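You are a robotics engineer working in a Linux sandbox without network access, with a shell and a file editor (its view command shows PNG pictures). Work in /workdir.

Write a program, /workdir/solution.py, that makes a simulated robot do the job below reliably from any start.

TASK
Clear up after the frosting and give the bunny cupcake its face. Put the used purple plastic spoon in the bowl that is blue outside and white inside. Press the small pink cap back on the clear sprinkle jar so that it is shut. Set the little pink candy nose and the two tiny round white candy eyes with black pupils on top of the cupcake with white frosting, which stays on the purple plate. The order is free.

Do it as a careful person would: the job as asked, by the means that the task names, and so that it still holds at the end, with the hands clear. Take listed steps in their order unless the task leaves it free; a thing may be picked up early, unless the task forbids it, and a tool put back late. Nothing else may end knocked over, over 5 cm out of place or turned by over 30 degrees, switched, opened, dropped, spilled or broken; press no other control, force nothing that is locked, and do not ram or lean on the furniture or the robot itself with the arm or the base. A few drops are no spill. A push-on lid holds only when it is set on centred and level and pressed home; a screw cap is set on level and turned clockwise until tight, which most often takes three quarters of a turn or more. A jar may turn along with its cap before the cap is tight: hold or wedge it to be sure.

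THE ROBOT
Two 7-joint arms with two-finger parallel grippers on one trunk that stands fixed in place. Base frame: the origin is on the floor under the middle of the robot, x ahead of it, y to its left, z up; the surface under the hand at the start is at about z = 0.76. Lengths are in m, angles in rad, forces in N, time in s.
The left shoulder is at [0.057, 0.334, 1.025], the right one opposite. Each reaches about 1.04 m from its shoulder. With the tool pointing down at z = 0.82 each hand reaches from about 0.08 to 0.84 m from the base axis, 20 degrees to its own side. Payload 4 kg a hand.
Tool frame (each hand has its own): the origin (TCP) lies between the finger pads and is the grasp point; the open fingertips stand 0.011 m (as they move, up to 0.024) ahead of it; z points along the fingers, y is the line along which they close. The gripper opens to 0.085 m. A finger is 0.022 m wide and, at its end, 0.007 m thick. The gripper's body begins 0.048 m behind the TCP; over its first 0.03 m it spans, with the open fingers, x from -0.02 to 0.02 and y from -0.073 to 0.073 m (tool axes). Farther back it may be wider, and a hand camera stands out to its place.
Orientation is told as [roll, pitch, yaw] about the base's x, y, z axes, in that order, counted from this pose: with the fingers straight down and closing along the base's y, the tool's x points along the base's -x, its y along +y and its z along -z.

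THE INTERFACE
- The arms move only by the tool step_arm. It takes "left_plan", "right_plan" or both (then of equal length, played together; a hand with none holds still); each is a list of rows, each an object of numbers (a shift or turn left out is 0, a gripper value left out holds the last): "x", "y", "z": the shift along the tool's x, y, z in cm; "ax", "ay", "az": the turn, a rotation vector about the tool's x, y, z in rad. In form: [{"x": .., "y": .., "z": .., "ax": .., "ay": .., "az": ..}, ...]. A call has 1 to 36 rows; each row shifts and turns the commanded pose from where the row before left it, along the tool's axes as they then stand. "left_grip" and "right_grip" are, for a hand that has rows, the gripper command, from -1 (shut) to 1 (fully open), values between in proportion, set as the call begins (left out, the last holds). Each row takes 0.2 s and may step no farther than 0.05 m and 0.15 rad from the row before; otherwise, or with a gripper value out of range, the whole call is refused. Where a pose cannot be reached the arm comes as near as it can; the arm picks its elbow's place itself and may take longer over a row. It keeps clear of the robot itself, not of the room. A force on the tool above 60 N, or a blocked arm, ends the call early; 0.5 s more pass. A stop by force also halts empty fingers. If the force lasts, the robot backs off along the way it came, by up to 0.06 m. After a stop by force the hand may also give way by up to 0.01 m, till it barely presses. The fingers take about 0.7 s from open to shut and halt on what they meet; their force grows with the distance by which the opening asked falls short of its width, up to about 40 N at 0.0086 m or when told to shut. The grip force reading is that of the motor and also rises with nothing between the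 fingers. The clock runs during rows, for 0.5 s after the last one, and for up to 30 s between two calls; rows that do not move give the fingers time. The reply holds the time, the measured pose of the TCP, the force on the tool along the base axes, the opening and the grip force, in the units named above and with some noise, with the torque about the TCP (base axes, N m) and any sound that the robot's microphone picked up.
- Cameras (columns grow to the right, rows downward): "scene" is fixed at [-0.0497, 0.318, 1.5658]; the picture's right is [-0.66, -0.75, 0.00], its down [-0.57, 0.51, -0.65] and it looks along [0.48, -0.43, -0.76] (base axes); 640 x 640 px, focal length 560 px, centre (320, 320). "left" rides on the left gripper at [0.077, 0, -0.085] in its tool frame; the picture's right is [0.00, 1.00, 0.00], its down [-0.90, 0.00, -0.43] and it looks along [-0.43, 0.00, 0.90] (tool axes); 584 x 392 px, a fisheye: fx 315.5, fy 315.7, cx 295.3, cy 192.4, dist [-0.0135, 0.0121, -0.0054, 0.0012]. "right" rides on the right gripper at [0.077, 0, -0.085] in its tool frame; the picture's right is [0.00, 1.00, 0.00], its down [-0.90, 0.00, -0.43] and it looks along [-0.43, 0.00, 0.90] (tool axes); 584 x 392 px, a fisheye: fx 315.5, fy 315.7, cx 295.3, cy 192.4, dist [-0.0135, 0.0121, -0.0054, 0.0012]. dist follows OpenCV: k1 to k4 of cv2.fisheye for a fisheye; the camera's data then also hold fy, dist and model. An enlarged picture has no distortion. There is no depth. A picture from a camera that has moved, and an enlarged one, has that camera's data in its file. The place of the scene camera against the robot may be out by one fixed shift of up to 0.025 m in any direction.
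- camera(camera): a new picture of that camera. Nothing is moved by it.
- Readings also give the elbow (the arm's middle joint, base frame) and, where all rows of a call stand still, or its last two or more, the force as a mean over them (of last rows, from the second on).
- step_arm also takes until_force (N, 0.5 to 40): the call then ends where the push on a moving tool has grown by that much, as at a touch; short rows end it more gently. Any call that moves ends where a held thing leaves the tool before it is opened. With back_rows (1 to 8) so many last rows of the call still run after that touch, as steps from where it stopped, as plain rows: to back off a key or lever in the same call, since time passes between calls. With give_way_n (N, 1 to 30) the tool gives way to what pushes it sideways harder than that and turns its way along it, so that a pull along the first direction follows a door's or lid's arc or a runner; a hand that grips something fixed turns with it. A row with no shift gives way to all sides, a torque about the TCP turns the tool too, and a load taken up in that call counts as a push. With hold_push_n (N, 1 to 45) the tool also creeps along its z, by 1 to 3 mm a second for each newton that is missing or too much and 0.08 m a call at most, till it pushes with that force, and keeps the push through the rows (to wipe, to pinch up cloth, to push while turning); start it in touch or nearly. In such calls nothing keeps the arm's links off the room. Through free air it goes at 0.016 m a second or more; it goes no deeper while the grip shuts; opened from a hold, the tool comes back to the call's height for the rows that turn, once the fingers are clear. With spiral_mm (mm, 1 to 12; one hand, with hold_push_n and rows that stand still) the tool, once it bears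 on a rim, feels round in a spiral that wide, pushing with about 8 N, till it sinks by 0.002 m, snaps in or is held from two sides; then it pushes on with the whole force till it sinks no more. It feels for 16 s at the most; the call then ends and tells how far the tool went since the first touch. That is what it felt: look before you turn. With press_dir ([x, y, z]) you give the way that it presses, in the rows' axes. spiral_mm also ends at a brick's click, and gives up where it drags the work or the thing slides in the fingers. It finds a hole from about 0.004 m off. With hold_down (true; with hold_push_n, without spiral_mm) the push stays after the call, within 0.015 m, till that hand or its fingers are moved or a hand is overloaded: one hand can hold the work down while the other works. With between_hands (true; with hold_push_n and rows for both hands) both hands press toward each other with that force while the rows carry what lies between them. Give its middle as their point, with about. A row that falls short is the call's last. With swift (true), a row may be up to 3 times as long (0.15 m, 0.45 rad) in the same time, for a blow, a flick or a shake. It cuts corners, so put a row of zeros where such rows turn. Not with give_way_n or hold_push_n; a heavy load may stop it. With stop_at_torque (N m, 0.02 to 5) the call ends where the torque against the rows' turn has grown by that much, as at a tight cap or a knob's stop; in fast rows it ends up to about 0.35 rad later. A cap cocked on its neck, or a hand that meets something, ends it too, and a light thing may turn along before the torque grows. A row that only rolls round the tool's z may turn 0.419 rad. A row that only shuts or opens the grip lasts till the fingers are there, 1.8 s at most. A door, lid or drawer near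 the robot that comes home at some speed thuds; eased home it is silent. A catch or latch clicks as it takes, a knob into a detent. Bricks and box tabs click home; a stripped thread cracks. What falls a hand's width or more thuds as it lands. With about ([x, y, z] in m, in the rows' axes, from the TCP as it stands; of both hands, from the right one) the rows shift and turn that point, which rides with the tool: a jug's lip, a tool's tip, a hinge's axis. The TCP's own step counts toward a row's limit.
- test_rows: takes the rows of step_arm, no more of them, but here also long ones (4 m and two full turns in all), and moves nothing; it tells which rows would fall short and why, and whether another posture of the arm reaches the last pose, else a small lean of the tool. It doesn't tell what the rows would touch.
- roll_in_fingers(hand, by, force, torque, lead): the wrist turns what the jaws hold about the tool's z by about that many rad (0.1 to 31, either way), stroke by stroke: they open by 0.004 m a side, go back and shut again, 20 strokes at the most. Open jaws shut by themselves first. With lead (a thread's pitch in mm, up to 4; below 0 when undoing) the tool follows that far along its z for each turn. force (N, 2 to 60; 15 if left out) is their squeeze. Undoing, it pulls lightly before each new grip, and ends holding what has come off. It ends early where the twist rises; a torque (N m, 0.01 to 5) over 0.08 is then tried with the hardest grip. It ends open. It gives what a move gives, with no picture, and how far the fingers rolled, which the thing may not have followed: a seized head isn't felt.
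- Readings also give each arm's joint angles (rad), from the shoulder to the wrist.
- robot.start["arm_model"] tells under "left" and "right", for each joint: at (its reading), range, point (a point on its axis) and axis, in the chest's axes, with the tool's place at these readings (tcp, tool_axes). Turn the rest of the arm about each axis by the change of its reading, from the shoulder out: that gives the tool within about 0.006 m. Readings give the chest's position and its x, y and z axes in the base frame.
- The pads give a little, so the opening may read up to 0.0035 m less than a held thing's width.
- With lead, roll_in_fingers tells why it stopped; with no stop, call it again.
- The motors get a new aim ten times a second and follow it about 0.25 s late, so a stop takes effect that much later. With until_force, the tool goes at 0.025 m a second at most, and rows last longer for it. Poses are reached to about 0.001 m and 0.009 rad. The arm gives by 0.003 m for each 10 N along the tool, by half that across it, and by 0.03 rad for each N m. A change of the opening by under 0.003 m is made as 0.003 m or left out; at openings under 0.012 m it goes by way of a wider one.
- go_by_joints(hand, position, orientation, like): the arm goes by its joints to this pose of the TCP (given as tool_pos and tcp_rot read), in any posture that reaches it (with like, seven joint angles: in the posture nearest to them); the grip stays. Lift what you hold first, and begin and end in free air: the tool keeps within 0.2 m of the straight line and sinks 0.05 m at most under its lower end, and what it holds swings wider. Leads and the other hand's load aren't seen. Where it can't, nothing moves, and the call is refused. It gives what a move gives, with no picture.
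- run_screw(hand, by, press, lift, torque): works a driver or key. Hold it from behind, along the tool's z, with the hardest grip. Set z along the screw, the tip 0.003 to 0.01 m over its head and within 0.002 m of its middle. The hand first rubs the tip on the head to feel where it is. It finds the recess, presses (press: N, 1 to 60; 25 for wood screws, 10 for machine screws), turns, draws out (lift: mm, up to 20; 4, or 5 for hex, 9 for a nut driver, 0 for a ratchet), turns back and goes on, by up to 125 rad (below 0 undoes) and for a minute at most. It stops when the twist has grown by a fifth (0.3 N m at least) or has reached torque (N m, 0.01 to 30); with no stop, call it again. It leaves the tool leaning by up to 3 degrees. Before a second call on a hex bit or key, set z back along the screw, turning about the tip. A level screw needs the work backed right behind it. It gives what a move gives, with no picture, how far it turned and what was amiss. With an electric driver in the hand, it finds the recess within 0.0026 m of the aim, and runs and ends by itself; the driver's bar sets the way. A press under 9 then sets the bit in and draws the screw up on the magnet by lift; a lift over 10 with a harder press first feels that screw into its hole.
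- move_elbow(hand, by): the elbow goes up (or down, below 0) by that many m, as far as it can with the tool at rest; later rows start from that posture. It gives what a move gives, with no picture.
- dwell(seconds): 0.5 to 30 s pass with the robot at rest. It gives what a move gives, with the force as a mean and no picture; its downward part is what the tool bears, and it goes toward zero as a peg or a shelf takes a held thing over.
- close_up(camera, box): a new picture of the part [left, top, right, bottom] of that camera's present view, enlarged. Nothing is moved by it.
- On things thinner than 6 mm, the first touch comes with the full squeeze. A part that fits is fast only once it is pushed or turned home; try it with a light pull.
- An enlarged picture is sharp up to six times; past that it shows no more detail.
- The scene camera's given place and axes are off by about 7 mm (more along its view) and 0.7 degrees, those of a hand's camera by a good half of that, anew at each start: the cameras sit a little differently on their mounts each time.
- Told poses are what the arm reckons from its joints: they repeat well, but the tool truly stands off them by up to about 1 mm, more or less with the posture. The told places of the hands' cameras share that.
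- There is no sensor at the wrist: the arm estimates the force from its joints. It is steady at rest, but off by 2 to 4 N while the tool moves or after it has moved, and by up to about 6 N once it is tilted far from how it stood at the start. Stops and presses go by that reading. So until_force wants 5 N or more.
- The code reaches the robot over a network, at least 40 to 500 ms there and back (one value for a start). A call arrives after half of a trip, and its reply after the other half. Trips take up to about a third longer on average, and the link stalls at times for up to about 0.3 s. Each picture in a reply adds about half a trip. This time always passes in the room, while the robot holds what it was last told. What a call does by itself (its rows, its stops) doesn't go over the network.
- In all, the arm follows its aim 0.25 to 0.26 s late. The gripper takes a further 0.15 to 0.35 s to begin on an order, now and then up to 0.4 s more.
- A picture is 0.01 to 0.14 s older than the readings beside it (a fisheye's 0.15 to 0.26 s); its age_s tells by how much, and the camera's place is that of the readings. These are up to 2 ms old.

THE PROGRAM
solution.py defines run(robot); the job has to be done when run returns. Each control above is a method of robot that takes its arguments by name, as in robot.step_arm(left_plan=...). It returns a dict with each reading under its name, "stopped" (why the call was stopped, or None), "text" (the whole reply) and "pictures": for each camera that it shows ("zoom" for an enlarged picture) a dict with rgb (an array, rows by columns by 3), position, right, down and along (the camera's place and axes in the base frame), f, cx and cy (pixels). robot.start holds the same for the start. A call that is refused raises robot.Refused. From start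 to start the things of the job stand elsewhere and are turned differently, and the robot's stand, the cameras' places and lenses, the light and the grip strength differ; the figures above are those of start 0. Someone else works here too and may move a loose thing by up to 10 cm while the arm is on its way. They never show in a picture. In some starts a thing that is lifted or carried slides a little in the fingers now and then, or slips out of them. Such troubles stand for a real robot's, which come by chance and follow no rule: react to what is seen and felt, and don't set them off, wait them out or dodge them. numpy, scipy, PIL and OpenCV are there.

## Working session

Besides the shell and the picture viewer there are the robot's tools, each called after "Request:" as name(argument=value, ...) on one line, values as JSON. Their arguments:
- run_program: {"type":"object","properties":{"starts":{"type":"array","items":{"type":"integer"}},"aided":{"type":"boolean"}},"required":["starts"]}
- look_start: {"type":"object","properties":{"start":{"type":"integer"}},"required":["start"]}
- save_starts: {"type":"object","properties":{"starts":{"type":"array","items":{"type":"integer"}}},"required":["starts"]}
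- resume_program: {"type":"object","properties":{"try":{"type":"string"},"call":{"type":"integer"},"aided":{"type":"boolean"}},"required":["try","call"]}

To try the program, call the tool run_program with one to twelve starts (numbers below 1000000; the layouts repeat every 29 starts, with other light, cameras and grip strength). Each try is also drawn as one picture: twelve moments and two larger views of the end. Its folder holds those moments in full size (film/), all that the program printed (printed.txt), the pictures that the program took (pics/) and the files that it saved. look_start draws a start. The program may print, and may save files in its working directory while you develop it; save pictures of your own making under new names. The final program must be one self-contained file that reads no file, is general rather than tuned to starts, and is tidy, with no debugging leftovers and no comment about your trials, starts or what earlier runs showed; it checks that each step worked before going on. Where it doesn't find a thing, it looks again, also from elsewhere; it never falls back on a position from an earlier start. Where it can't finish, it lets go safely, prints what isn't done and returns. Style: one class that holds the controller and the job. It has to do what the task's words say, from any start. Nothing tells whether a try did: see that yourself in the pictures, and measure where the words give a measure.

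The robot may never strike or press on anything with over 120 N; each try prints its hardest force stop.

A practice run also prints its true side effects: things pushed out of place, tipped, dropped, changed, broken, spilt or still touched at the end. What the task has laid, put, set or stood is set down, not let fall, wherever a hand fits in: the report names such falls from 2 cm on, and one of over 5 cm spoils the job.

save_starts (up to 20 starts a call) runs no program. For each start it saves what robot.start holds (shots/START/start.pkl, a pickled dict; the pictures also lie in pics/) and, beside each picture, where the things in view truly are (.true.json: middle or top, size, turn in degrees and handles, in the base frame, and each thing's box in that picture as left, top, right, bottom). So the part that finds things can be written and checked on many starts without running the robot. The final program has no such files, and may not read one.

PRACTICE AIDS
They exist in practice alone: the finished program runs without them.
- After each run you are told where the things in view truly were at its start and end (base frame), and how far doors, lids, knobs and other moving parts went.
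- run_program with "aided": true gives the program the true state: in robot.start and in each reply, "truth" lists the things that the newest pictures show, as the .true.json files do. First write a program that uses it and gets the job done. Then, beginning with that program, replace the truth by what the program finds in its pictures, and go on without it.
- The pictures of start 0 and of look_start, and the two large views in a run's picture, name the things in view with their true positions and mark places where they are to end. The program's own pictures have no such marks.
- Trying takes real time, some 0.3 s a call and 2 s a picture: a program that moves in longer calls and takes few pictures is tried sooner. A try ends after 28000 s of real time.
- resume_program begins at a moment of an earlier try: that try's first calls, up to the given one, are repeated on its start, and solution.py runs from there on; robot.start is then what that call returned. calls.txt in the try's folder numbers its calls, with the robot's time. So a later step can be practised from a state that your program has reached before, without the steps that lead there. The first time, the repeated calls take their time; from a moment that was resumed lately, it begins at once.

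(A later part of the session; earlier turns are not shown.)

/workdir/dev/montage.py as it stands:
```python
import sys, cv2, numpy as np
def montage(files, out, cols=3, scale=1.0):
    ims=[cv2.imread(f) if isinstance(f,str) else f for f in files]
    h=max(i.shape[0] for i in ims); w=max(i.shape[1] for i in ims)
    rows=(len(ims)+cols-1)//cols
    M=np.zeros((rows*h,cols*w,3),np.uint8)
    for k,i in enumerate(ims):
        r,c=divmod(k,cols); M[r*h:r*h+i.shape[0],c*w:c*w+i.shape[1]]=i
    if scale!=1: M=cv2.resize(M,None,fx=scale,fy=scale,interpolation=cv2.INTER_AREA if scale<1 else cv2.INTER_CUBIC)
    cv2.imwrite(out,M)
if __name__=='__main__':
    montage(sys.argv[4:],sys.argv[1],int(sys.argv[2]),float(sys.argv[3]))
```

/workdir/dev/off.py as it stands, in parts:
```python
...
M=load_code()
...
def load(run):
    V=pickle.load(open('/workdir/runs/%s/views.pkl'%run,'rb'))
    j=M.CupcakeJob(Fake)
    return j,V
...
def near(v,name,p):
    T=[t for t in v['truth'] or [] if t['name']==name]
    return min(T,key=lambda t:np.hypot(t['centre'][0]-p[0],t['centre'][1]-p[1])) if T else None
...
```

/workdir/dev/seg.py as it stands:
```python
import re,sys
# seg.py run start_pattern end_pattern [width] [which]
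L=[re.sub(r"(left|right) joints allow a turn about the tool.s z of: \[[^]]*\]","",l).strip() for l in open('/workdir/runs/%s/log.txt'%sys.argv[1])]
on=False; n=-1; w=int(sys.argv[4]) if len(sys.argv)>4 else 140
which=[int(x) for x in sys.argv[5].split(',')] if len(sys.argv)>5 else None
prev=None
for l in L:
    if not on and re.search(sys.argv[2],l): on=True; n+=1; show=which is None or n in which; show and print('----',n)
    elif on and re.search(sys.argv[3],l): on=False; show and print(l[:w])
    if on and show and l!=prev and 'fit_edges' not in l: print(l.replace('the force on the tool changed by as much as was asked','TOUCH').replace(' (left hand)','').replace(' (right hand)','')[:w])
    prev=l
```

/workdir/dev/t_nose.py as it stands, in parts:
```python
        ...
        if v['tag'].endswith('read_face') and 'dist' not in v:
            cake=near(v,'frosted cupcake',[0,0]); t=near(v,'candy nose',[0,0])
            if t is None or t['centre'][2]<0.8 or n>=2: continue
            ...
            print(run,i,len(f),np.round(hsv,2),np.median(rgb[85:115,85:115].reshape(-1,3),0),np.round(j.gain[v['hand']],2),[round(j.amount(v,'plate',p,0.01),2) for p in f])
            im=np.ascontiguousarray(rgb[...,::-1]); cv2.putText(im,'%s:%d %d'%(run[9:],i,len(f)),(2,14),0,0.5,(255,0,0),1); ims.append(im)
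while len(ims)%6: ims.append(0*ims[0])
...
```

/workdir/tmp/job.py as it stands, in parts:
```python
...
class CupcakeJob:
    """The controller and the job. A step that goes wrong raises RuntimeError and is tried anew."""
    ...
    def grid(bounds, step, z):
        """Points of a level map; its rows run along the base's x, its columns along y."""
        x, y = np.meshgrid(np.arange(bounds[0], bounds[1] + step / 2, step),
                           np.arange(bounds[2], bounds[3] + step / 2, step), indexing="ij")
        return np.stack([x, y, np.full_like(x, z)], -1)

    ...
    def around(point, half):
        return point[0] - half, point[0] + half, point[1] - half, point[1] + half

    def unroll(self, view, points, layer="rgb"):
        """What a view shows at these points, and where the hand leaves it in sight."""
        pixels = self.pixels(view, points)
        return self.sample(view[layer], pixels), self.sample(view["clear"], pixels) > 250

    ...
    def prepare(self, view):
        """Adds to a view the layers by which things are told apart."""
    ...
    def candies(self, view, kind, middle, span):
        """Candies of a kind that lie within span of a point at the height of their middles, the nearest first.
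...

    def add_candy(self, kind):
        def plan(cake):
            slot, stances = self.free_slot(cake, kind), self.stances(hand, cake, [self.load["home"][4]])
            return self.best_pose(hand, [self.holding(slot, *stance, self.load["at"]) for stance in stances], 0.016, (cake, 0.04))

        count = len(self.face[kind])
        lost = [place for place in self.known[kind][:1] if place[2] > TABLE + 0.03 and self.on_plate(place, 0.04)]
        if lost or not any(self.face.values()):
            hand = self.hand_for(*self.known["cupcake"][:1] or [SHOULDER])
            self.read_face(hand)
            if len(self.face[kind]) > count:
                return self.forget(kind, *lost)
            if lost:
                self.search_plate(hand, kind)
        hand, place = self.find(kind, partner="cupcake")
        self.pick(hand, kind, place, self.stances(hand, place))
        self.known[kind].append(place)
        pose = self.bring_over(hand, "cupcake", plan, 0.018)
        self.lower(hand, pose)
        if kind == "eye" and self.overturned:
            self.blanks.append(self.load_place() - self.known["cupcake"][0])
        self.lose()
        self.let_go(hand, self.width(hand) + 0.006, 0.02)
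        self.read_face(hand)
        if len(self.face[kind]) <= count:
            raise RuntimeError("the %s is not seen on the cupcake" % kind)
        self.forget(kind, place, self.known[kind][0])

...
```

View /workdir/tmp/m1.png

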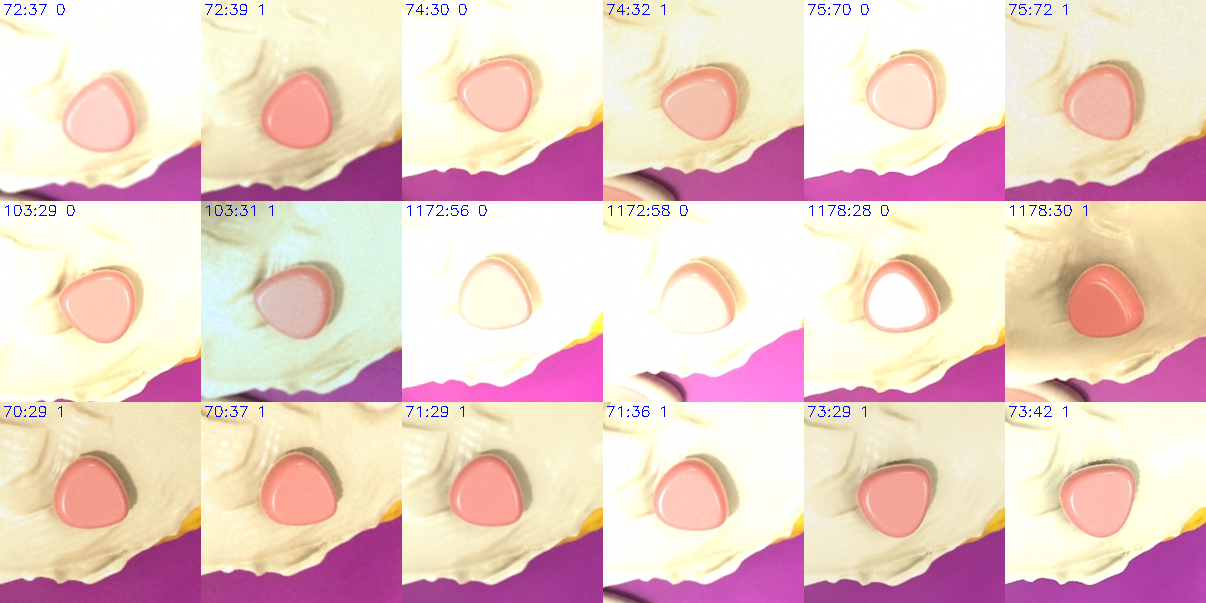

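```bash
cd /workdir/dev; cat > t_nose2.py <<'EOF'
from off import *
ims=[]
for run in sys.argv[1:]:
    D=pickle.load(open('/workdir/runs/%s/views.pkl'%run,'rb'))
    j=M.CupcakeJob(Fake); j.mount,j.gain=D['mount'],D['gain']; n=0; last=None
    for i,v in enumerate(D['views']):
        t=near(v,'candy nose',[0,0])
        if v['tag'].endswith('measure') and 'dist' not in v and t and t['centre'][2]<0.77 and n<12 and 'add_candy' in v['tag']:
            c=np.array(t['centre']); v=j.prepare(dict(v))
            rgb,seen=j.unroll(v,j.grid(j.around(c,0.016),0.00016,c[2]))
            if not seen[100,100]: continue
            n+=1
            f=j.candies(v,'nose',np.append(c[:2],0.7625),0.012)
            mid=np.median(rgb[85:115,85:115].reshape(-1,3),0)*j.gain[v['hand']]/255
            hsv=cv2.cvtColor(np.float32([[np.minimum(mid,j.gain[v['hand']].min())]]),cv2.COLOR_RGB2HSV)[0,0]
            print(run,i,len(f),j.fit,np.round(hsv,2),np.median(rgb[85:115,85:115].reshape(-1,3),0),c,t.get('tilt'))
            im=np.ascontiguousarray(rgb[...,::-1]); cv2.putText(im,'%s:%d %d'%(run[9:],i,len(f)),(2,14),0,0.5,(255,255,0),1); ims.append(im)
while len(ims)%6: ims.append(0*ims[0])
cv2.imwrite('/workdir/tmp/m1.png',np.vstack([np.hstack(ims[k:k+6]) for k in range(0,len(ims),6)]))
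EOF
python3 t_nose2.py 031_start{75,99,1172}; grep -n -E "> peer \w+ nose|^ +nose \(|!! R" ../runs/031_start99/log.txt | cut -c1-130 | head -24
```

```text
031_start75 66 1 [0.7] [3.0e+02 3.0e-02 8.9e-01] [255. 222. 204.] [0.613 0.141 0.762] 0
031_start75 67 1 [1.09] [3.5316e+02 1.9000e-01 8.9000e-01] [255. 185. 165.] [0.613 0.141 0.762] 0
031_start99 31 1 [1.0] [3.5546e+02 2.3000e-01 8.2000e-01] [231. 159. 146.] [ 0.562 -0.085  0.762] 0
031_start99 38 1 [1.0] [3.5457e+02 2.5000e-01 8.3000e-01] [236. 159. 147.] [ 0.602 -0.16   0.762] 0
031_start99 39 1 [1.0] [3.5801e+02 3.3000e-01 8.0000e-01] [228. 137. 125.] [ 0.602 -0.16   0.762] 0
031_start99 43 0 [0.0] [165.38   0.56   0.74] [ 92. 187. 145.] [ 0.631 -0.158  0.762] 0
031_start99 51 1 [0.81] [2.31 0.44 0.43] [121.  62.  54.] [ 0.631 -0.158  0.762] 0
031_start1172 52 1 [0.95] [0.  0.  0.9] [255. 246. 223.] [ 0.562 -0.085  0.762] 0
031_start1172 53 1 [1.07] [0.  0.  0.9] [255. 239. 215.] [ 0.562 -0.085  0.762] 0
35:      nose ([0.5620 -0.0858 0.7630], [0.4876 0.0306 0.7630], [0.4816 -0.1981 0.7630])  
89:    !! RuntimeError stopped in row 12 (left hand): the held thing left the tool; the commanded pose is now the measured one
90:  !! RuntimeError stopped in row 12 (left hand): the held thing left the tool; the commanded pose is now the measured one
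187:    > peer right nose [0.5620 -0.0858 0.7630] 0.0000
201:    !! RuntimeError the nose has been moved
202:  !! RuntimeError the nose has been moved
220:    > peer right nose [0.5614 -0.0863 0.7625] 1.2000
227:    > peer right nose [0.6019 -0.1615 0.7630] 1.2000
249:    !! RuntimeError stopped in row 6 (right hand): the held thing left the tool; the commanded pose is now the measured one
250:  !! RuntimeError stopped in row 6 (right hand): the held thing left the tool; the commanded pose is now the measured one
268:    > peer right nose [0.6008 -0.1602 0.7861] 0.0000
275:    > peer left nose [0.4876 0.0306 0.7630] 0.0000
283:    > peer right nose [0.4065 -0.1186 0.7630] 0.0000
291:    > peer right nose [0.4816 -0.1981 0.7630] 0.0000
298:    > peer right nose [0.6008 -0.1602 0.7861] 1.8000
305:    > peer left nose [0.4876 0.0306 0.7630] 1.8000
313:    > peer right nose [0.4816 -0.1981 0.7630] 1.8000
349:      nose ([0.4876 0.0305 0.7630])  
353:    > peer left nose [0.4876 0.0305 0.7630] 0
361:    > peer left nose [0.4876 0.0305 0.7630] 1.8000
368:    > peer right nose [0.4058 -0.1192 0.7630] 1.8000
376:    !! RuntimeError the nose was not found
377:  !! RuntimeError the nose was not found
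392:    > peer left nose [0.4876 0.0305 0.7630] 1.2000
```

View /workdir/tmp/m1.png

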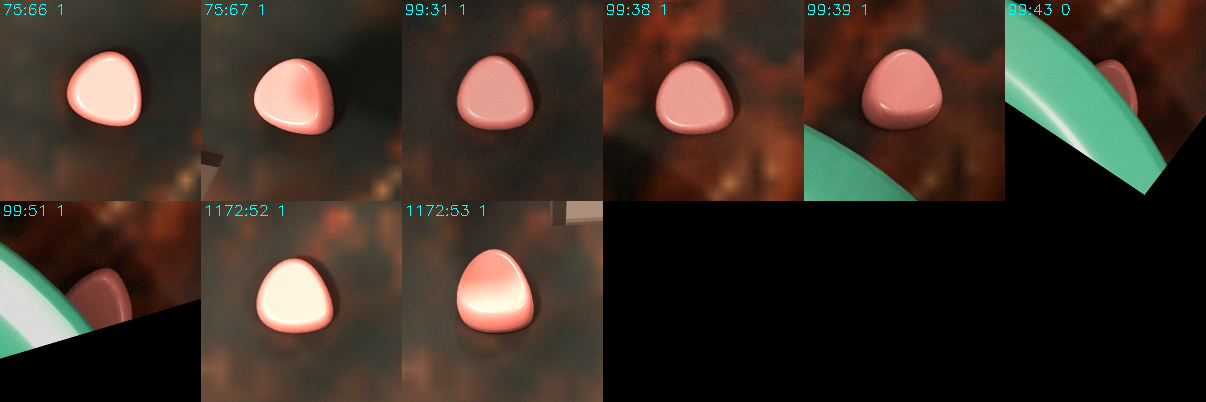

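```bash
cd /workdir/dev; grep -n -E "> peer \w+ nose|^ +(nose|eye) \(|!! R" ../runs/031_start75/log.txt | cut -c1-130 | head -16; echo; python3 seg.py 031_start1172 '> set_cap' '> add_candy' 150 | grep -v -E "fit_edges|VIEW|> check_load|best_pose|> lose" | head -64
```

```text
35:      nose ([0.4849 -0.0527 0.7630])  
36:      eye ([0.6130 0.1418 0.7620], [0.6646 0.2339 0.7620], [0.7232 0.1399 0.7620], [0.6010 0.3525 0.7620])  
140:    > peer right nose [0.4849 -0.0527 0.7630] 0.0000
147:    > peer right nose [0.4709 -0.0806 0.7630] 0.0000
154:    > peer right nose [0.4849 -0.0527 0.7630] 1.8000
189:      nose ([0.4849 -0.0525 0.7630])  
190:      eye ([0.6130 0.1423 0.7620], [0.6647 0.2340 0.7620], [0.7234 0.1401 0.7620], [0.6008 0.3525 0.7620])  
193:    > peer right nose [0.4849 -0.0525 0.7630] 0
201:    > peer right nose [0.4849 -0.0525 0.7630] 1.8000
208:    > peer right nose [0.4710 -0.0806 0.7630] 1.8000
215:    !! RuntimeError the nose was not found
216:  !! RuntimeError the nose was not found
231:    > peer right nose [0.4849 -0.0525 0.7630] 1.2000
238:    > peer right nose [0.4849 -0.0525 0.7630] 1.8000
245:    > peer right nose [0.4708 -0.0812 0.7630] 1.8000
280:      nose ([0.6127 0.1460 0.7630], [0.4849 -0.0525 0.7630])  

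---- 0
> set_cap left
#39 l t83.1 n23 [0.7650 0.1741 0.9076] F [-1.1, -2.0, -0.7] w 0.0527 g5.2
#40 l t84.6 n4 [0.7648 0.1726 0.9031] F [-0.3, -3.5, -1.4] w 0.0527 g5.5
< measure_jar [0.7650 0.1688 0.8640] ERR[jar] mm [-1.   0.8] z 0.812 tilt 0 cpu0.1
< measure_cap [0.7652 0.1694 0.8858] ERR[cap] mm [-0.8  0.4] z 0.886 tilt 1 cpu0.1
> hook_cap left 2.0208 0.1290
#42 l t87.2 n6 [0.7609 0.1805 0.8939] F [1.0, -5.8, -1.1] w 0.0527 g5.4
#43 l t89.6 n8 [0.7597 0.1804 0.8879] F [-1.5, -4.4, -2.3] w 0.0527 g5.2
#44 l t91.7 n7 [0.7626 0.1764 0.8865] F [-1.9, -3.3, -1.4] w 0.0527 g5.0
#45 l t97.0 n23 [0.7657 0.1692 0.8679] F [-1.3, -2.5, 0.7] w 0.0517 g3.0
!! RuntimeError the cap did not meet the jar
> recover
> put_back [0.4307 0.1940 0.7823 1.3874 0.1290]
#46 l t103.3 n27 [0.4304 0.1941 0.8390] F [-1.5, -3.6, -1.2] w 0.0517 g3.0
#47 l t106.8 n14 [0.4309 0.1932 0.7881] F [0.4, -1.7, -0.6] w 0.0517 g2.6
#48 l t109.0 n7 [0.4310 0.1934 0.7819] F [1.0, -1.9, 1.2] w 0.0517 g2.6
> let_go left 0.0680 0.0200
#49 l t110.9 n4 [0.4310 0.1935 0.7809] F [0.8, -2.6, -1.2] w 0.0685 g0.2
#50 l t112.8 n6 [0.4306 0.1931 0.8012] F [0.1, -3.6, -2.3] w 0.0685 g0.0
> let_go left 0.0765 0.1038
#51 l t114.8 n4 [0.4305 0.1931 0.8012] F [0.0, -3.5, -2.5] w 0.0764 g0.0
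#52 l t118.3 n14 [0.4303 0.1924 0.9040] F [-1.4, -2.9, -2.3] w 0.0764 g0.1
> shut_jar
> find jar
> peer left jar [0.7650 0.1688 0.8640] 1.2000
#53 l t122.8 n18 [0.7256 0.1641 0.9555] F [-1.2, -2.2, -1.0] w 0.0853 g0.0
> measure left jar [0.7650 0.1688 0.8640]
< measure_jar [0.7655 0.1682 0.8640] ERR[jar] mm [-0.5  1.2] z 0.812 tilt 0 cpu0.3
< measure [0.7655 0.1682 0.8640] ERR[jar] mm [-0.5  1.2] z 0.812 tilt 0 cpu0.4
< amount 0.1931 cpu0.0
> find cap left
> peer left cap [0.4295 0.1906 0.7646] 1.2000
#57 l t129.0 n17 [0.3900 0.1967 0.9195] F [-1.4, -1.3, -1.6] w 0.0853 g0.1
> measure left cap [0.4295 0.1906 0.7646]
< measure_cap [0.4287 0.1926 0.7650] ERR[cap] mm [-1.3 -0.4] z 0.765 tilt 0 cpu0.1
< measure [0.4287 0.1926 0.7650] ERR[cap] mm [-1.3 -0.4] z 0.765 tilt 0 cpu0.2
> pick left cap [0.4287 0.1926 0.7650]
#60 l t132.6 n8 [0.4269 0.1946 0.8381] F [-0.9, -2.9, -1.0] w 0.0685 g0.1
#61 l t135.1 n9 [0.4267 0.1938 0.8086] F [-0.1, -0.9, -2.1] w 0.0685 g0.2
> measure left cap [0.4287 0.1926 0.7650]
< measure_cap [0.4287 0.1929 0.7650] ERR[cap] mm [-1.3 -0.1] z 0.765 tilt 0 cpu0.1
< measure [0.4287 0.1929 0.7650] ERR[cap] mm [-1.3 -0.1] z 0.765 tilt 0 cpu0.2
> grasp left cap [0.4265 0.1942 0.7788 2.8846 0.1300] 0.0500
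#63 l t137.1 n4 [0.4259 0.1945 0.7953] F [0.1, -3.1, -2.1] w 0.0685 g0.1
#64 l t138.9 n5 [0.4269 0.1941 0.7853] F [-1.3, -0.8, -0.8] w 0.0685 g0.0
#65 l t141.9 n20 [0.4274 0.1939 0.7779] F [0.1, -4.2, -0.6] w 0.0685 g0.6 stopped in row 11: TOUCH; the commanded pose now l
#66 l t142.9 n1 [0.4271 0.1938 0.7819] F [-1.5, -4.4, -2.7] w 0.0685 g0.1
#67 l t149.2 n4 [0.4271 0.1939 0.7819] F [-1.5, -4.4, -2.8] w 0.0527 g4.6
#68 l t151.1 n6 [0.4275 0.1940 0.7954] F [-2.9, -2.6, -1.4] w 0.0527 g4.4
< measure_cap [0.4289 0.1927 0.7785] ERR[cap] mm [-1.1 -0.3] z 0.779 tilt 0 cpu0.1
> set_cap left
#70 l t157.2 n23 [0.7643 0.1687 0.9064] F [-1.3, -2.3, -2.0] w 0.0521 g2.8
#71 l t158.8 n4 [0.7633 0.1698 0.9032] F [-0.2, -3.1, -1.7] w 0.0521 g2.8
< measure_jar [0.7656 0.1670 0.8640] ERR[jar] mm [-0.4  0. ] z 0.812 tilt 0 cpu0.1
< measure_cap [0.7669 0.1689 0.8863] ERR[cap] mm [ 0.9 -0.1] z 0.885 tilt 2 cpu0.1
> hook_cap left 3.1761 0.1270
#73 l t161.7 n8 [0.7525 0.1663 0.8936] F [-0.4, -3.9, -1.9] w 0.0521 g3.0
#74 l t164.0 n8 [0.7523 0.1665 0.8865] F [-1.1, -1.9, -1.0] w 0.0521 g3.4
#75 l t166.2 n7 [0.7576 0.1669 0.8872] F [-2.3, -4.8, -3.9] w 0.0521 g3.5
#76 l t168.1 n23 [0.7613 0.1669 0.8859] F [-0.9, -2.9, -2.9] w 0.0521 g2.9 stopped in row 6: TOUCH; the commanded pose now li
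#77 l t169.5 n3 [0.7610 0.1673 0.8930] F [-2.6, -3.2, -1.4] w 0.0521 g3.0
#78 l t171.2 n5 [0.7618 0.1671 0.9024] F [-1.8, -1.9, -0.3] w 0.0521 g2.5
< measure_jar [0.7661 0.1666 0.8640] ERR[jar] mm [-0.9 -0.4] z 0.812 tilt 0 cpu0.1
```

```bash
cd /workdir; wc -l src/*; cat src/00_head.py src/05_move.py src/10_camera.py
```

```text
   71 src/00_head.py
  167 src/05_move.py
  175 src/10_camera.py
  161 src/20_find.py
   85 src/30_room.py
  219 src/40_look.py
  389 src/50_job.py
    4 src/90_run.py
 1271 total
"""Shuts the sprinkle jar, gives the cupcake its face and puts the spoon in the bowl."""
import itertools

import cv2
import numpy as np
from scipy import ndimage
from scipy.optimize import least_squares, minimize
from scipy.spatial.transform import Rotation

PI = np.pi
UP = np.array([0.0, 0.0, 1.0])
RAISED = np.array([0.0, 0.0, 1.0, 0.0, 0.0])
UPRIGHT = np.array([1.0, 1.0, 1.0, 1.0, 0.0])
HANDS = ("left", "right")
SIDE = {"left": 1.0, "right": -1.0}
OTHER = {"left": "right", "right": "left"}
SHOULDER = np.array([0.06, 0.33, 1.025])
ARM_LENGTH = 0.727  # shoulder to wrist, with the elbow still a little bent
HAND_LENGTH = 0.31  # wrist to TCP
CAMERA = np.array([0.077, 0.0, -0.085])  # in the tool frame
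TABLE = 0.76
AREA = (0.16, 0.96, -0.76, 0.64)
LEVELS = np.array([4, 12, 20, 28, 36, 46, 56, 66, 78, 90, 105, 120, 140, 160, 175, 190]) / 1000

# Radius and height of the things; the cupcake's height is with its plate.
SIZE = {"cap": (0.0264, 0.010), "jar": (0.0262, 0.104), "bowl": (0.075, 0.068), "cupcake": (0.038, 0.051),
        "nose": (0.006, 0.005), "eye": (0.0045, 0.004), "spoon": (0.0725, 0.012), "bottle": (0.038, 0.172)}
LABEL = (0.0615, 0.084)  # heights of the edges of the label's light band
# Opening on the way down, opening asked for the hold, height of the last look before a thing is taken.
# An eye is a small dome that springs out of a firm grip, so it is only just pinched.
GRIPS = {"cap": (0.068, 0.050, 0.03), "nose": (0.022, 0.006, 0.033), "eye": (0.018, 0.0078, 0.033),
         "spoon": (0.028, 0.003, 0.07)}
NECK = 0.0245  # radius of the jar's neck and of the cap's inside
# The way of the cap's low lip: how far past the neck's wall, how deep under the rim, and how much the cap is tilted.
HOOK = ((-0.0035, -0.003, 0.25), (-0.0035, 0.0035, 0.25), (0.0015, 0.0035, 0.25), (0.004, 0.0035, 0.02), (0.0035, 0.019, 0.0))
# Places of the face's parts, from the middle of the frosting.
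FACE = {"nose": [(0.021, 0.0, 0.0)], "eye": [(0.005, 0.016, 0.0), (0.005, -0.016, 0.0)]}
# Poses are (x, y, z, yaw, lean): the TCP's place, its turn about the vertical, its tilt about the closing line.
PARK = {hand: np.array([0.36, 0.48 * SIDE[hand], 1.04, PI, 0]) for hand in HANDS}
POSTURE = [0.0, 0.2, -0.5, 1.4, 0.1, 1.55, 2.6]  # joint angles from which an arm reaches all over the table
SURVEY = {"left": [(0.52, 0.40, 1.03, 1.5 * PI), (0.52, 0.20, 1.00, 1.5 * PI), (0.58, 0.18, 1.03, PI),
                   (0.52, 0.22, 1.03, 0.5 * PI), (0.52, 0.00, 1.00, 0.5 * PI)],
          "right": [(0.52, -0.02, 1.00, 1.5 * PI), (0.52, -0.28, 1.03, 1.5 * PI), (0.55, -0.32, 1.03, PI),
                    (0.52, -0.20, 1.00, 0.5 * PI), (0.52, -0.48, 1.03, 0.5 * PI)]}


class CupcakeJob:
    """The controller and the job. A step that goes wrong raises RuntimeError and is tried anew."""

    def __init__(self, robot):
        self.robot = robot
        self.state = robot.start
        self.lens = {}
        for hand in HANDS:
            view, (place, turn) = robot.start["pictures"][hand], self.pose(hand)
            self.lens[hand] = dict(view, hand=hand, turn=turn, from_tcp=(view["position"] - place) @ self.axes(view))
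        self.mount = {hand: np.zeros(6) for hand in HANDS}
        self.gain = {hand: np.ones(3) for hand in HANDS}
        self.middle = {}
        self.votes = None
        self.known = {kind: [] for kind in SIZE}
        self.face = {kind: [] for kind in FACE}
        self.blanks = []  # where eyes lie on the cupcake with their pupils down
        self.load = None
        self.twists = itertools.cycle((0.0, 0.26, 0.13, -0.13))
        self.snapped = False
        self.overturned = False
        self.spoon_way = None
        self.swing = 0.0  # after a failure, things are looked at from another side
        self.shunned = np.nan  # and gripped at another yaw
        self.finished = set()

    # ---------------------------------------------------------------- moving

    @staticmethod
    def turn(yaw, lean=0.0):
        return Rotation.from_euler("yz", [lean, yaw]).as_matrix() @ np.diag([-1.0, 1.0, -1.0])

    @staticmethod
    def apart(a, b):
        return float(np.hypot(a[0] - b[0], a[1] - b[1]))

    def pose(self, hand):
        turn = Rotation.from_euler("xyz", self.state[hand + "_tcp_rot"]).as_matrix() @ self.turn(0)
        return np.array(self.state[hand + "_tool_pos"], float), turn

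    def width(self, hand):
        return self.state[hand + "_width"]

    def where(self, hand):
        """The hand's present pose; the yaw is counted on through the wrist's whole range."""
        place, turn = self.pose(hand)
        forearm = place - HAND_LENGTH * turn[:, 2] - self.state[hand + "_elbow"]
        about = np.arctan2(forearm[1], forearm[0]) + PI - SIDE[hand] * self.state[hand + "_joint angles"][6]
        yaw = np.arctan2(-turn[0, 1], turn[1, 1])
        return np.array([*place, about + (yaw - about + PI) % (2 * PI) - PI, np.arctan2(turn[2, 0], -turn[2, 2])])

    @staticmethod
    def shoulder(hand):
        return SHOULDER * [1, SIDE[hand], 1]

    def yaws(self, hand, place):
        """The least and the greatest yaw that the wrist allows over a place."""
        way = place[:3] - self.shoulder(hand)
        return np.arctan2(way[1], way[0]) + np.array([0.9, 2 * PI - 0.9])

    def in_reach(self, hand, pose):
        """The pose, drawn toward the shoulder as far as is needed to reach it."""
        arm = pose[:3] - HAND_LENGTH * self.turn(*pose[3:])[:, 2] - self.shoulder(hand)
        out = np.hypot(arm[0], arm[1])
        excess = max(out - np.sqrt(ARM_LENGTH ** 2 - arm[2] ** 2), 0)
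        return pose - np.append(arm[:2] / out * excess, np.zeros(3))

    def holding(self, point, yaw, lean, offset):
        """The pose at which a point given in the tool frame lies at a point of the room."""
        return np.array([*(point - self.turn(yaw, lean) @ offset), yaw, lean])

    def rows_through(self, hand, frames):
        """The rows that lead the TCP through these (place, turn)."""
        rows = []
        for (place, turn), (goal, new) in zip([self.pose(hand), *frames], frames):
            values = (*(100 * turn.T @ (goal - place)), *Rotation.from_matrix(turn.T @ new).as_rotvec())
            rows.append(dict(zip(("x", "y", "z", "ax", "ay", "az"), map(float, values))))
        return rows

    def rows(self, hand, path, pace):
        poses = []
        for last, goal in zip([self.where(hand), *path], path):
            count = max(np.linalg.norm((goal - last)[:3]) / pace, np.abs(goal - last)[3:].sum() / 0.12, 1)
            poses += list(np.linspace(last, goal, int(np.ceil(count)) + 1)[1:])
        return self.rows_through(hand, [(pose[:3], self.turn(*pose[3:])) for pose in poses])

    def play(self, plans, rest=0, width=None, **limits):
        """Plays rows, then some still ones. Tells whether a touch that was asked for ended them."""
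        count = max(map(len, plans.values())) + rest
        for first in range(0, count, 36):
            call = {hand + "_plan": (rows + [{"x": 0.0}] * count)[first:min(first + 36, count)]
                    for hand, rows in plans.items()}
            if width is not None:
                call.update({hand + "_grip": float(np.clip(width / 0.0425 - 1, -1, 1)) for hand in plans})
            self.state = self.robot.step_arm(**call, **limits)
            self.snapped |= any(line.startswith("heard") and "snap" in line for line in self.state["text"].split("\n"))
            why = self.state["stopped"] or ""
            if "as much as was asked" in why:
                return True
            if "left the tool" in why:
                if not self.load:
                    return False
                self.lose()
            if why or "out of reach" in self.state["text"]:
                raise RuntimeError(why or "a pose is out of reach")
        return False

    def move(self, hand, pose, pace=0.04, rest=3, **options):
        return self.play({hand: self.rows(hand, [pose], pace)}, rest, **options)

    def swivel(self, hand, goal, new, width=None):
        """Goes straight to a place while the hand turns the shortest way to any attitude."""
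        place, turn = self.pose(hand)
        spin = Rotation.from_matrix(new @ turn.T).as_rotvec()
        frames = [(place + part * (goal - place), Rotation.from_rotvec(part * spin).as_matrix() @ turn)
                  for part in np.linspace(0, 1, 25)[1:]]
        self.play({hand: self.rows_through(hand, frames)}, 3, width)

    def shift(self, hand, way, pace, rest=0, **options):
        """Shifts the commanded pose without turning it."""
        count = int(np.ceil(np.linalg.norm(way) / pace))
        row = dict(zip("xyz", map(float, 100 * self.pose(hand)[1].T @ way / count)))
        return self.play({hand: [row] * count}, rest, **options)

    def settle(self, hand, pose):
        """Takes out what is left of the way to a pose; the arm doesn't follow the smallest steps."""
        for _ in range(2):
            miss = pose[:3] - self.pose(hand)[0]
            if np.linalg.norm(miss) > 0.0008:
                self.shift(hand, miss, 0.005, rest=3)

    def lower(self, hand, pose):
        """Comes down to a pose through what should be free air."""
        if self.move(hand, pose, pace=0.005, until_force=9):
            raise RuntimeError("the hand met something on its way down")

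    def touch(self, hand, depth, force=5, pace=0.001):
        return self.shift(hand, -depth * UP, pace, until_force=force)

    def grip(self, hand, width, rest=4):
        self.play({hand: []}, rest, width)

    def rise(self, hand, by, pace=0.02, **options):
        self.move(hand, self.in_reach(hand, self.where(hand) + by * RAISED), pace, **options)

    def travel(self, hand, goal, width=None):
        """Goes to a pose, or as far over it as is needed, clear of all that lies on the way.

        An empty hand keeps to one level. A load is carried low, rather round tall things than over them,
        and away from the table's front edge."""
        pace, slope, bends = (0.02, 0.02, (0, 0.06, -0.06, 0.12, -0.12)) if self.load else (0.03, 0, (0,))
        relief = np.maximum(self.relief([pace])[0], TABLE + 0.01)
        body = self.body(max(self.width(hand), width or 0))
        start = self.where(hand)
        steps = np.arange(int(max(self.apart(start, goal) / pace, np.abs(goal - start)[3:].sum() / 0.12)) + 2)
        across = np.cross(UP, (goal - start)[:3]) / max(self.apart(start, goal), 0.1)
        end = goal + max(self.lowest(goal, body, relief) + 0.02 - goal[2], 0) * RAISED
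        routes = []
        for bend in bends:
            path = np.linspace(start, goal, len(steps))
            path[:, :3] += bend * np.sin(PI * steps / steps[-1])[:, None] * across
            need = np.array([self.lowest(pose, body, relief) + 0.02 for pose in path])
            need[[0, -1]] = max(need[0], start[2]), end[2]
            path[:, 2] = (need - slope * np.maximum(np.abs(steps - steps[:, None]) - 1, 0)).max(1)
            cost = path[:, 2].mean() + 0.1 * abs(bend) + 2 * np.maximum(0.3 - path[:, 0], 0).max()
            routes.append((cost, [*path, end]))
        path = min(routes, key=lambda route: route[0])[1]
        self.play({hand: self.rows(hand, [self.in_reach(hand, pose) for pose in path], 1.5 * pace)}, 3, width)

    def hover(self, hand, pose, width=None):
        self.travel(hand, pose, width)
        if self.where(hand)[2] > pose[2] + 0.002:
            self.lower(hand, pose)

    def park(self, hand):
        if np.linalg.norm(self.where(hand) - PARK[hand]) > 0.05:
            self.travel(hand, PARK[hand])

    def unfold(self, hand):
        """Changes the arm's posture if its shoulder or wrist is turned over, or a joint is near its end."""
        angles = np.array(self.state[hand + "_joint angles"])
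        if angles[[1, 5]].min() < 0 or np.abs(angles[[0, 2, 4]]).max() > 2.4:
            self.rise(hand, max(1.08 - self.where(hand)[2], 0), pace=0.04)
            self.state = self.robot.go_by_joints(hand=hand, position=[0.42, 0.24 * SIDE[hand], 1.12],
                                                 orientation=[0, 0, 0], like=POSTURE)

    def hand_for(self, *places):
        """The hand that reaches these places best."""
        return min(HANDS, key=lambda hand: max(self.apart(place, self.shoulder(hand)) for place in places))

    def serves(self, hand, place):
        return SIDE[hand] * place[1] > -0.3 and 0.12 < self.apart(place, self.shoulder(hand)) < 0.85

    # ---------------------------------------------------------------- cameras

    @staticmethod
    def axes(view):
        return np.column_stack([view["right"], view["down"], view["along"]])

    def eye_of(self, view, mount=None):
        """Place and axes (columns right, down, along) of a view, with the mount's error taken out."""
        mount = self.mount[view["hand"]] if mount is None else mount
        axes = self.axes(view)
        return view["position"] + axes @ mount[:3], axes @ Rotation.from_rotvec(mount[3:]).as_matrix()

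    @staticmethod
    def fisheye(view, angle):
        k, s = view["dist"], angle * angle
        return angle * (1 + s * (k[0] + s * (k[1] + s * (k[2] + s * k[3]))))

    def pixels(self, view, points):
        place, axes = self.eye_of(view)
        x, y, z = np.moveaxis(((points - place) @ axes).astype(np.float32), -1, 0)
        if "dist" in view:
            off = np.hypot(x, y) + 1e-9
            scale = self.fisheye(view, np.minimum(np.arctan2(off, z), 1.4)) / off
        else:
            scale = 1 / np.maximum(z, 1e-6)
        return np.stack([view["cx"] + view["f"] * x * scale,
                         view["cy"] + view.get("fy", view["f"]) * y * scale], -1).astype(np.float32)

    def rays(self, view, pixels):
        """Directions of pixels in the camera's own axes."""
        x = (pixels[..., 0] - view["cx"]) / view["f"]
        y = (pixels[..., 1] - view["cy"]) / view.get("fy", view["f"])
        if "dist" not in view:
            return np.stack([x, y, np.ones_like(x)], -1)
        off = np.hypot(x, y) + 1e-9
        angle = off.copy()
        for _ in range(4):
            angle += off - self.fisheye(view, angle)
        return np.stack([np.sin(angle) * x / off, np.sin(angle) * y / off, np.cos(angle)], -1)

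    def on_plane(self, view, rays, z, mount=None):
        place, axes = self.eye_of(view, mount)
        way = rays @ axes.T
        return place + way * ((z - place[2]) / np.minimum(way[..., 2:], -1e-3))

    @staticmethod
    def sample(image, pixels):
        flat = pixels.reshape(-1, pixels.shape[-2], 2)
        out = cv2.remap(image, flat, None, cv2.INTER_LINEAR)
        return out.reshape(pixels.shape[:-1] + image.shape[2:])

    @staticmethod
    def grid(bounds, step, z):
        """Points of a level map; its rows run along the base's x, its columns along y."""
        x, y = np.meshgrid(np.arange(bounds[0], bounds[1] + step / 2, step),
                           np.arange(bounds[2], bounds[3] + step / 2, step), indexing="ij")
        return np.stack([x, y, np.full_like(x, z)], -1)

    @staticmethod
    def around(point, half):
        return point[0] - half, point[0] + half, point[1] - half, point[1] + half

    def unroll(self, view, points, layer="rgb"):
        """What a view shows at these points, and where the hand leaves it in sight."""
        pixels = self.pixels(view, points)
        return self.sample(view[layer], pixels), self.sample(view["clear"], pixels) > 250

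    @staticmethod
    def reach(width):
        """How far the fingertips stand ahead of the TCP."""
        return float(np.interp(width, [0, 0.021, 0.04, 0.054, 0.068, 0.085],
                               [0.0239, 0.0243, 0.0228, 0.0205, 0.0175, 0.0114]))

    def hand_boxes(self, width):
        """The hand as boxes (low and high corner) in its tool frame; the fingers come first."""
        half, tip = width / 2, self.reach(width)
        boxes = []
        for low, high in (([-0.011, half, tip - 0.038], [0.011, half + 0.007, tip]),
                          ([-0.013, half + 0.006, tip - 0.045], [0.013, half + 0.0135, tip - 0.006]),
                          ([-0.019, min(half, 0.02), tip - 0.062], [0.019, half + 0.033, tip - 0.040])):
            boxes += [(low, high), ([low[0], -high[1], low[2]], [high[0], -low[1], high[2]])]
        boxes += [([-0.021, -0.060, -0.056], [0.021, 0.060, -0.036]),
                  ([-0.021, -0.073, -0.095], [0.021, 0.073, -0.052]),
                  ([-0.040, -0.040, -0.200], [0.040, 0.040, -0.093]),
                  ([-0.055, -0.018, -0.200], [-0.030, 0.018, -0.082]),
                  ([0.030, -0.017, -0.200], [0.099, 0.017, -0.081]),
                  ([0.030, -0.046, -0.200], [0.078, 0.046, -0.133])]
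        return np.array(boxes)

    def clear_mask(self, view):
        """255 where the camera looks past its own fingers."""
        rows, cols = view["rgb"].shape[:2]
        pixels = np.stack(np.meshgrid(np.arange(1.5, cols, 4), np.arange(1.5, rows, 4)), -1)
        place, axes = self.eye_of(view)
        tcp, turn = view["tool"]
        way = self.rays(view, pixels) @ (turn.T @ axes).T + 1e-9
        origin = turn.T @ (place - tcp)
        margin = 0.002 if self.mount[view["hand"]].any() else 0.007
        clear = np.ones(way.shape[:2], bool)
        for low, high in self.hand_boxes(view["width"])[:8]:
            a, b = (low - margin - origin) / way, (high + margin - origin) / way
            clear &= np.minimum(a, b).max(-1) > np.maximum(a, b).min(-1)
        return cv2.resize(clear.astype(np.uint8) * 255, (cols, rows), interpolation=cv2.INTER_NEAREST)

    def white_balance(self, views):
        """Gains for red, green and blue that make the light sides of the fingers a plain grey."""
        greys = []
        for view in views:
            place, turn = view["tool"]
            sides = [[0.011, side * (view["width"] / 2 + 0.004), z] for side in (-1, 1) for z in np.linspace(-0.018, 0.004, 12)]
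            greys += list(self.unroll(view, place + np.array([sides]) @ turn.T)[0][0])
        grey = np.median(greys, 0) + 0.5
        return grey.mean() / grey

    def table_matches(self, views, slack):
        """Patches of the table's pattern seen in two views, as {(view, view): (rays, rays)}."""
        step, half = 0.0015, 13
        points = self.grid(AREA, step, TABLE)
        wide = half + slack
        maps = []
        for view in views:
            rgb, seen = self.unroll(view, points)
            grey = np.log(rgb.astype(np.float32) @ np.float32([0.5, 0.3, 0.2]) + 20)
            whole = cv2.erode(seen.astype(np.uint8), np.ones((2 * wide + 1,) * 2, np.uint8), borderValue=0)
            maps.append((cv2.GaussianBlur(grey, (0, 0), 0.7) - cv2.GaussianBlur(grey, (0, 0), 4), whole))
        places = np.array([self.eye_of(view)[0] for view in views])
        pairs = {}
        for r in range(wide, points.shape[0] - wide, 22):
            for c in range(wide, points.shape[1] - wide, 22):
                far = np.linalg.norm(places - points[r, c], axis=1)
                good = [i for i in np.argsort(far) if maps[i][1][r, c] and far[i] < 0.52]
                for j in good[1:]:
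                    patch = maps[good[0]][0][r - half:r + half + 1, c - half:c + half + 1]
                    if np.percentile(np.abs(patch), 40) < 0.015:
                        break
                    fit = cv2.matchTemplate(maps[j][0][r - wide:r + wide + 1, c - wide:c + wide + 1],
                                            patch, cv2.TM_CCOEFF_NORMED)
                    peak = self.peak(fit)
                    if fit.max() > 0.7 and 0 < min(peak) and max(peak) < 2 * slack:
                        shift = np.append((peak - slack) * step, 0)
                        pairs.setdefault((good[0], j), []).append((points[r, c], points[r, c] + shift))
        return {pair: [self.rays(views[i], self.pixels(views[i], np.array(spots)[:, k]).astype(float))
                       for k, i in enumerate(pair)] for pair, spots in pairs.items()}

    @staticmethod
    def peak(score):
        """Row and column of a map's highest point, between its cells."""
        r, c = np.unravel_index(np.argmax(score), score.shape)
        spot = np.array([r, c], float)
        if 0 < r < score.shape[0] - 1 and 0 < c < score.shape[1] - 1:
            for k, (a, b, d) in enumerate((score[r - 1:r + 2, c], score[r, c - 1:c + 2])):
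                spot[k] += 0.5 * (a - d) / min(a - 2 * b + d, -1e-9)
        return spot

    def calibrate(self, views):
        """Finds how the hand cameras sit on their mounts: all views must agree on the table's pattern."""
        def misses(guess):
            mounts = dict(zip(HANDS, guess.reshape(2, 6)))
            out = [guess / np.tile(np.repeat([0.004, 0.007], 3), 2)]
            for pair, rays in matches.items():
                a, b = (self.on_plane(views[i], ray, TABLE, mounts[views[i]["hand"]])
                        for i, ray in zip(pair, rays))
                out.append((a - b)[:, :2].ravel() / 0.001)
            return np.concatenate(out)

        for slack, losses in ((14, ("soft_l1", "cauchy")), (3, ("cauchy",))):
            matches = self.table_matches(views, slack)
            guess = np.concatenate([self.mount[hand] for hand in HANDS])
            for loss in losses:
                guess = least_squares(misses, guess, loss=loss, x_scale=0.005).x
            self.mount = dict(zip(HANDS, guess.reshape(2, 6)))
            self.gain = {hand: self.white_balance([view for view in views if view["hand"] == hand]) for hand in HANDS}
            for view in views:
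                self.prepare(view)
```

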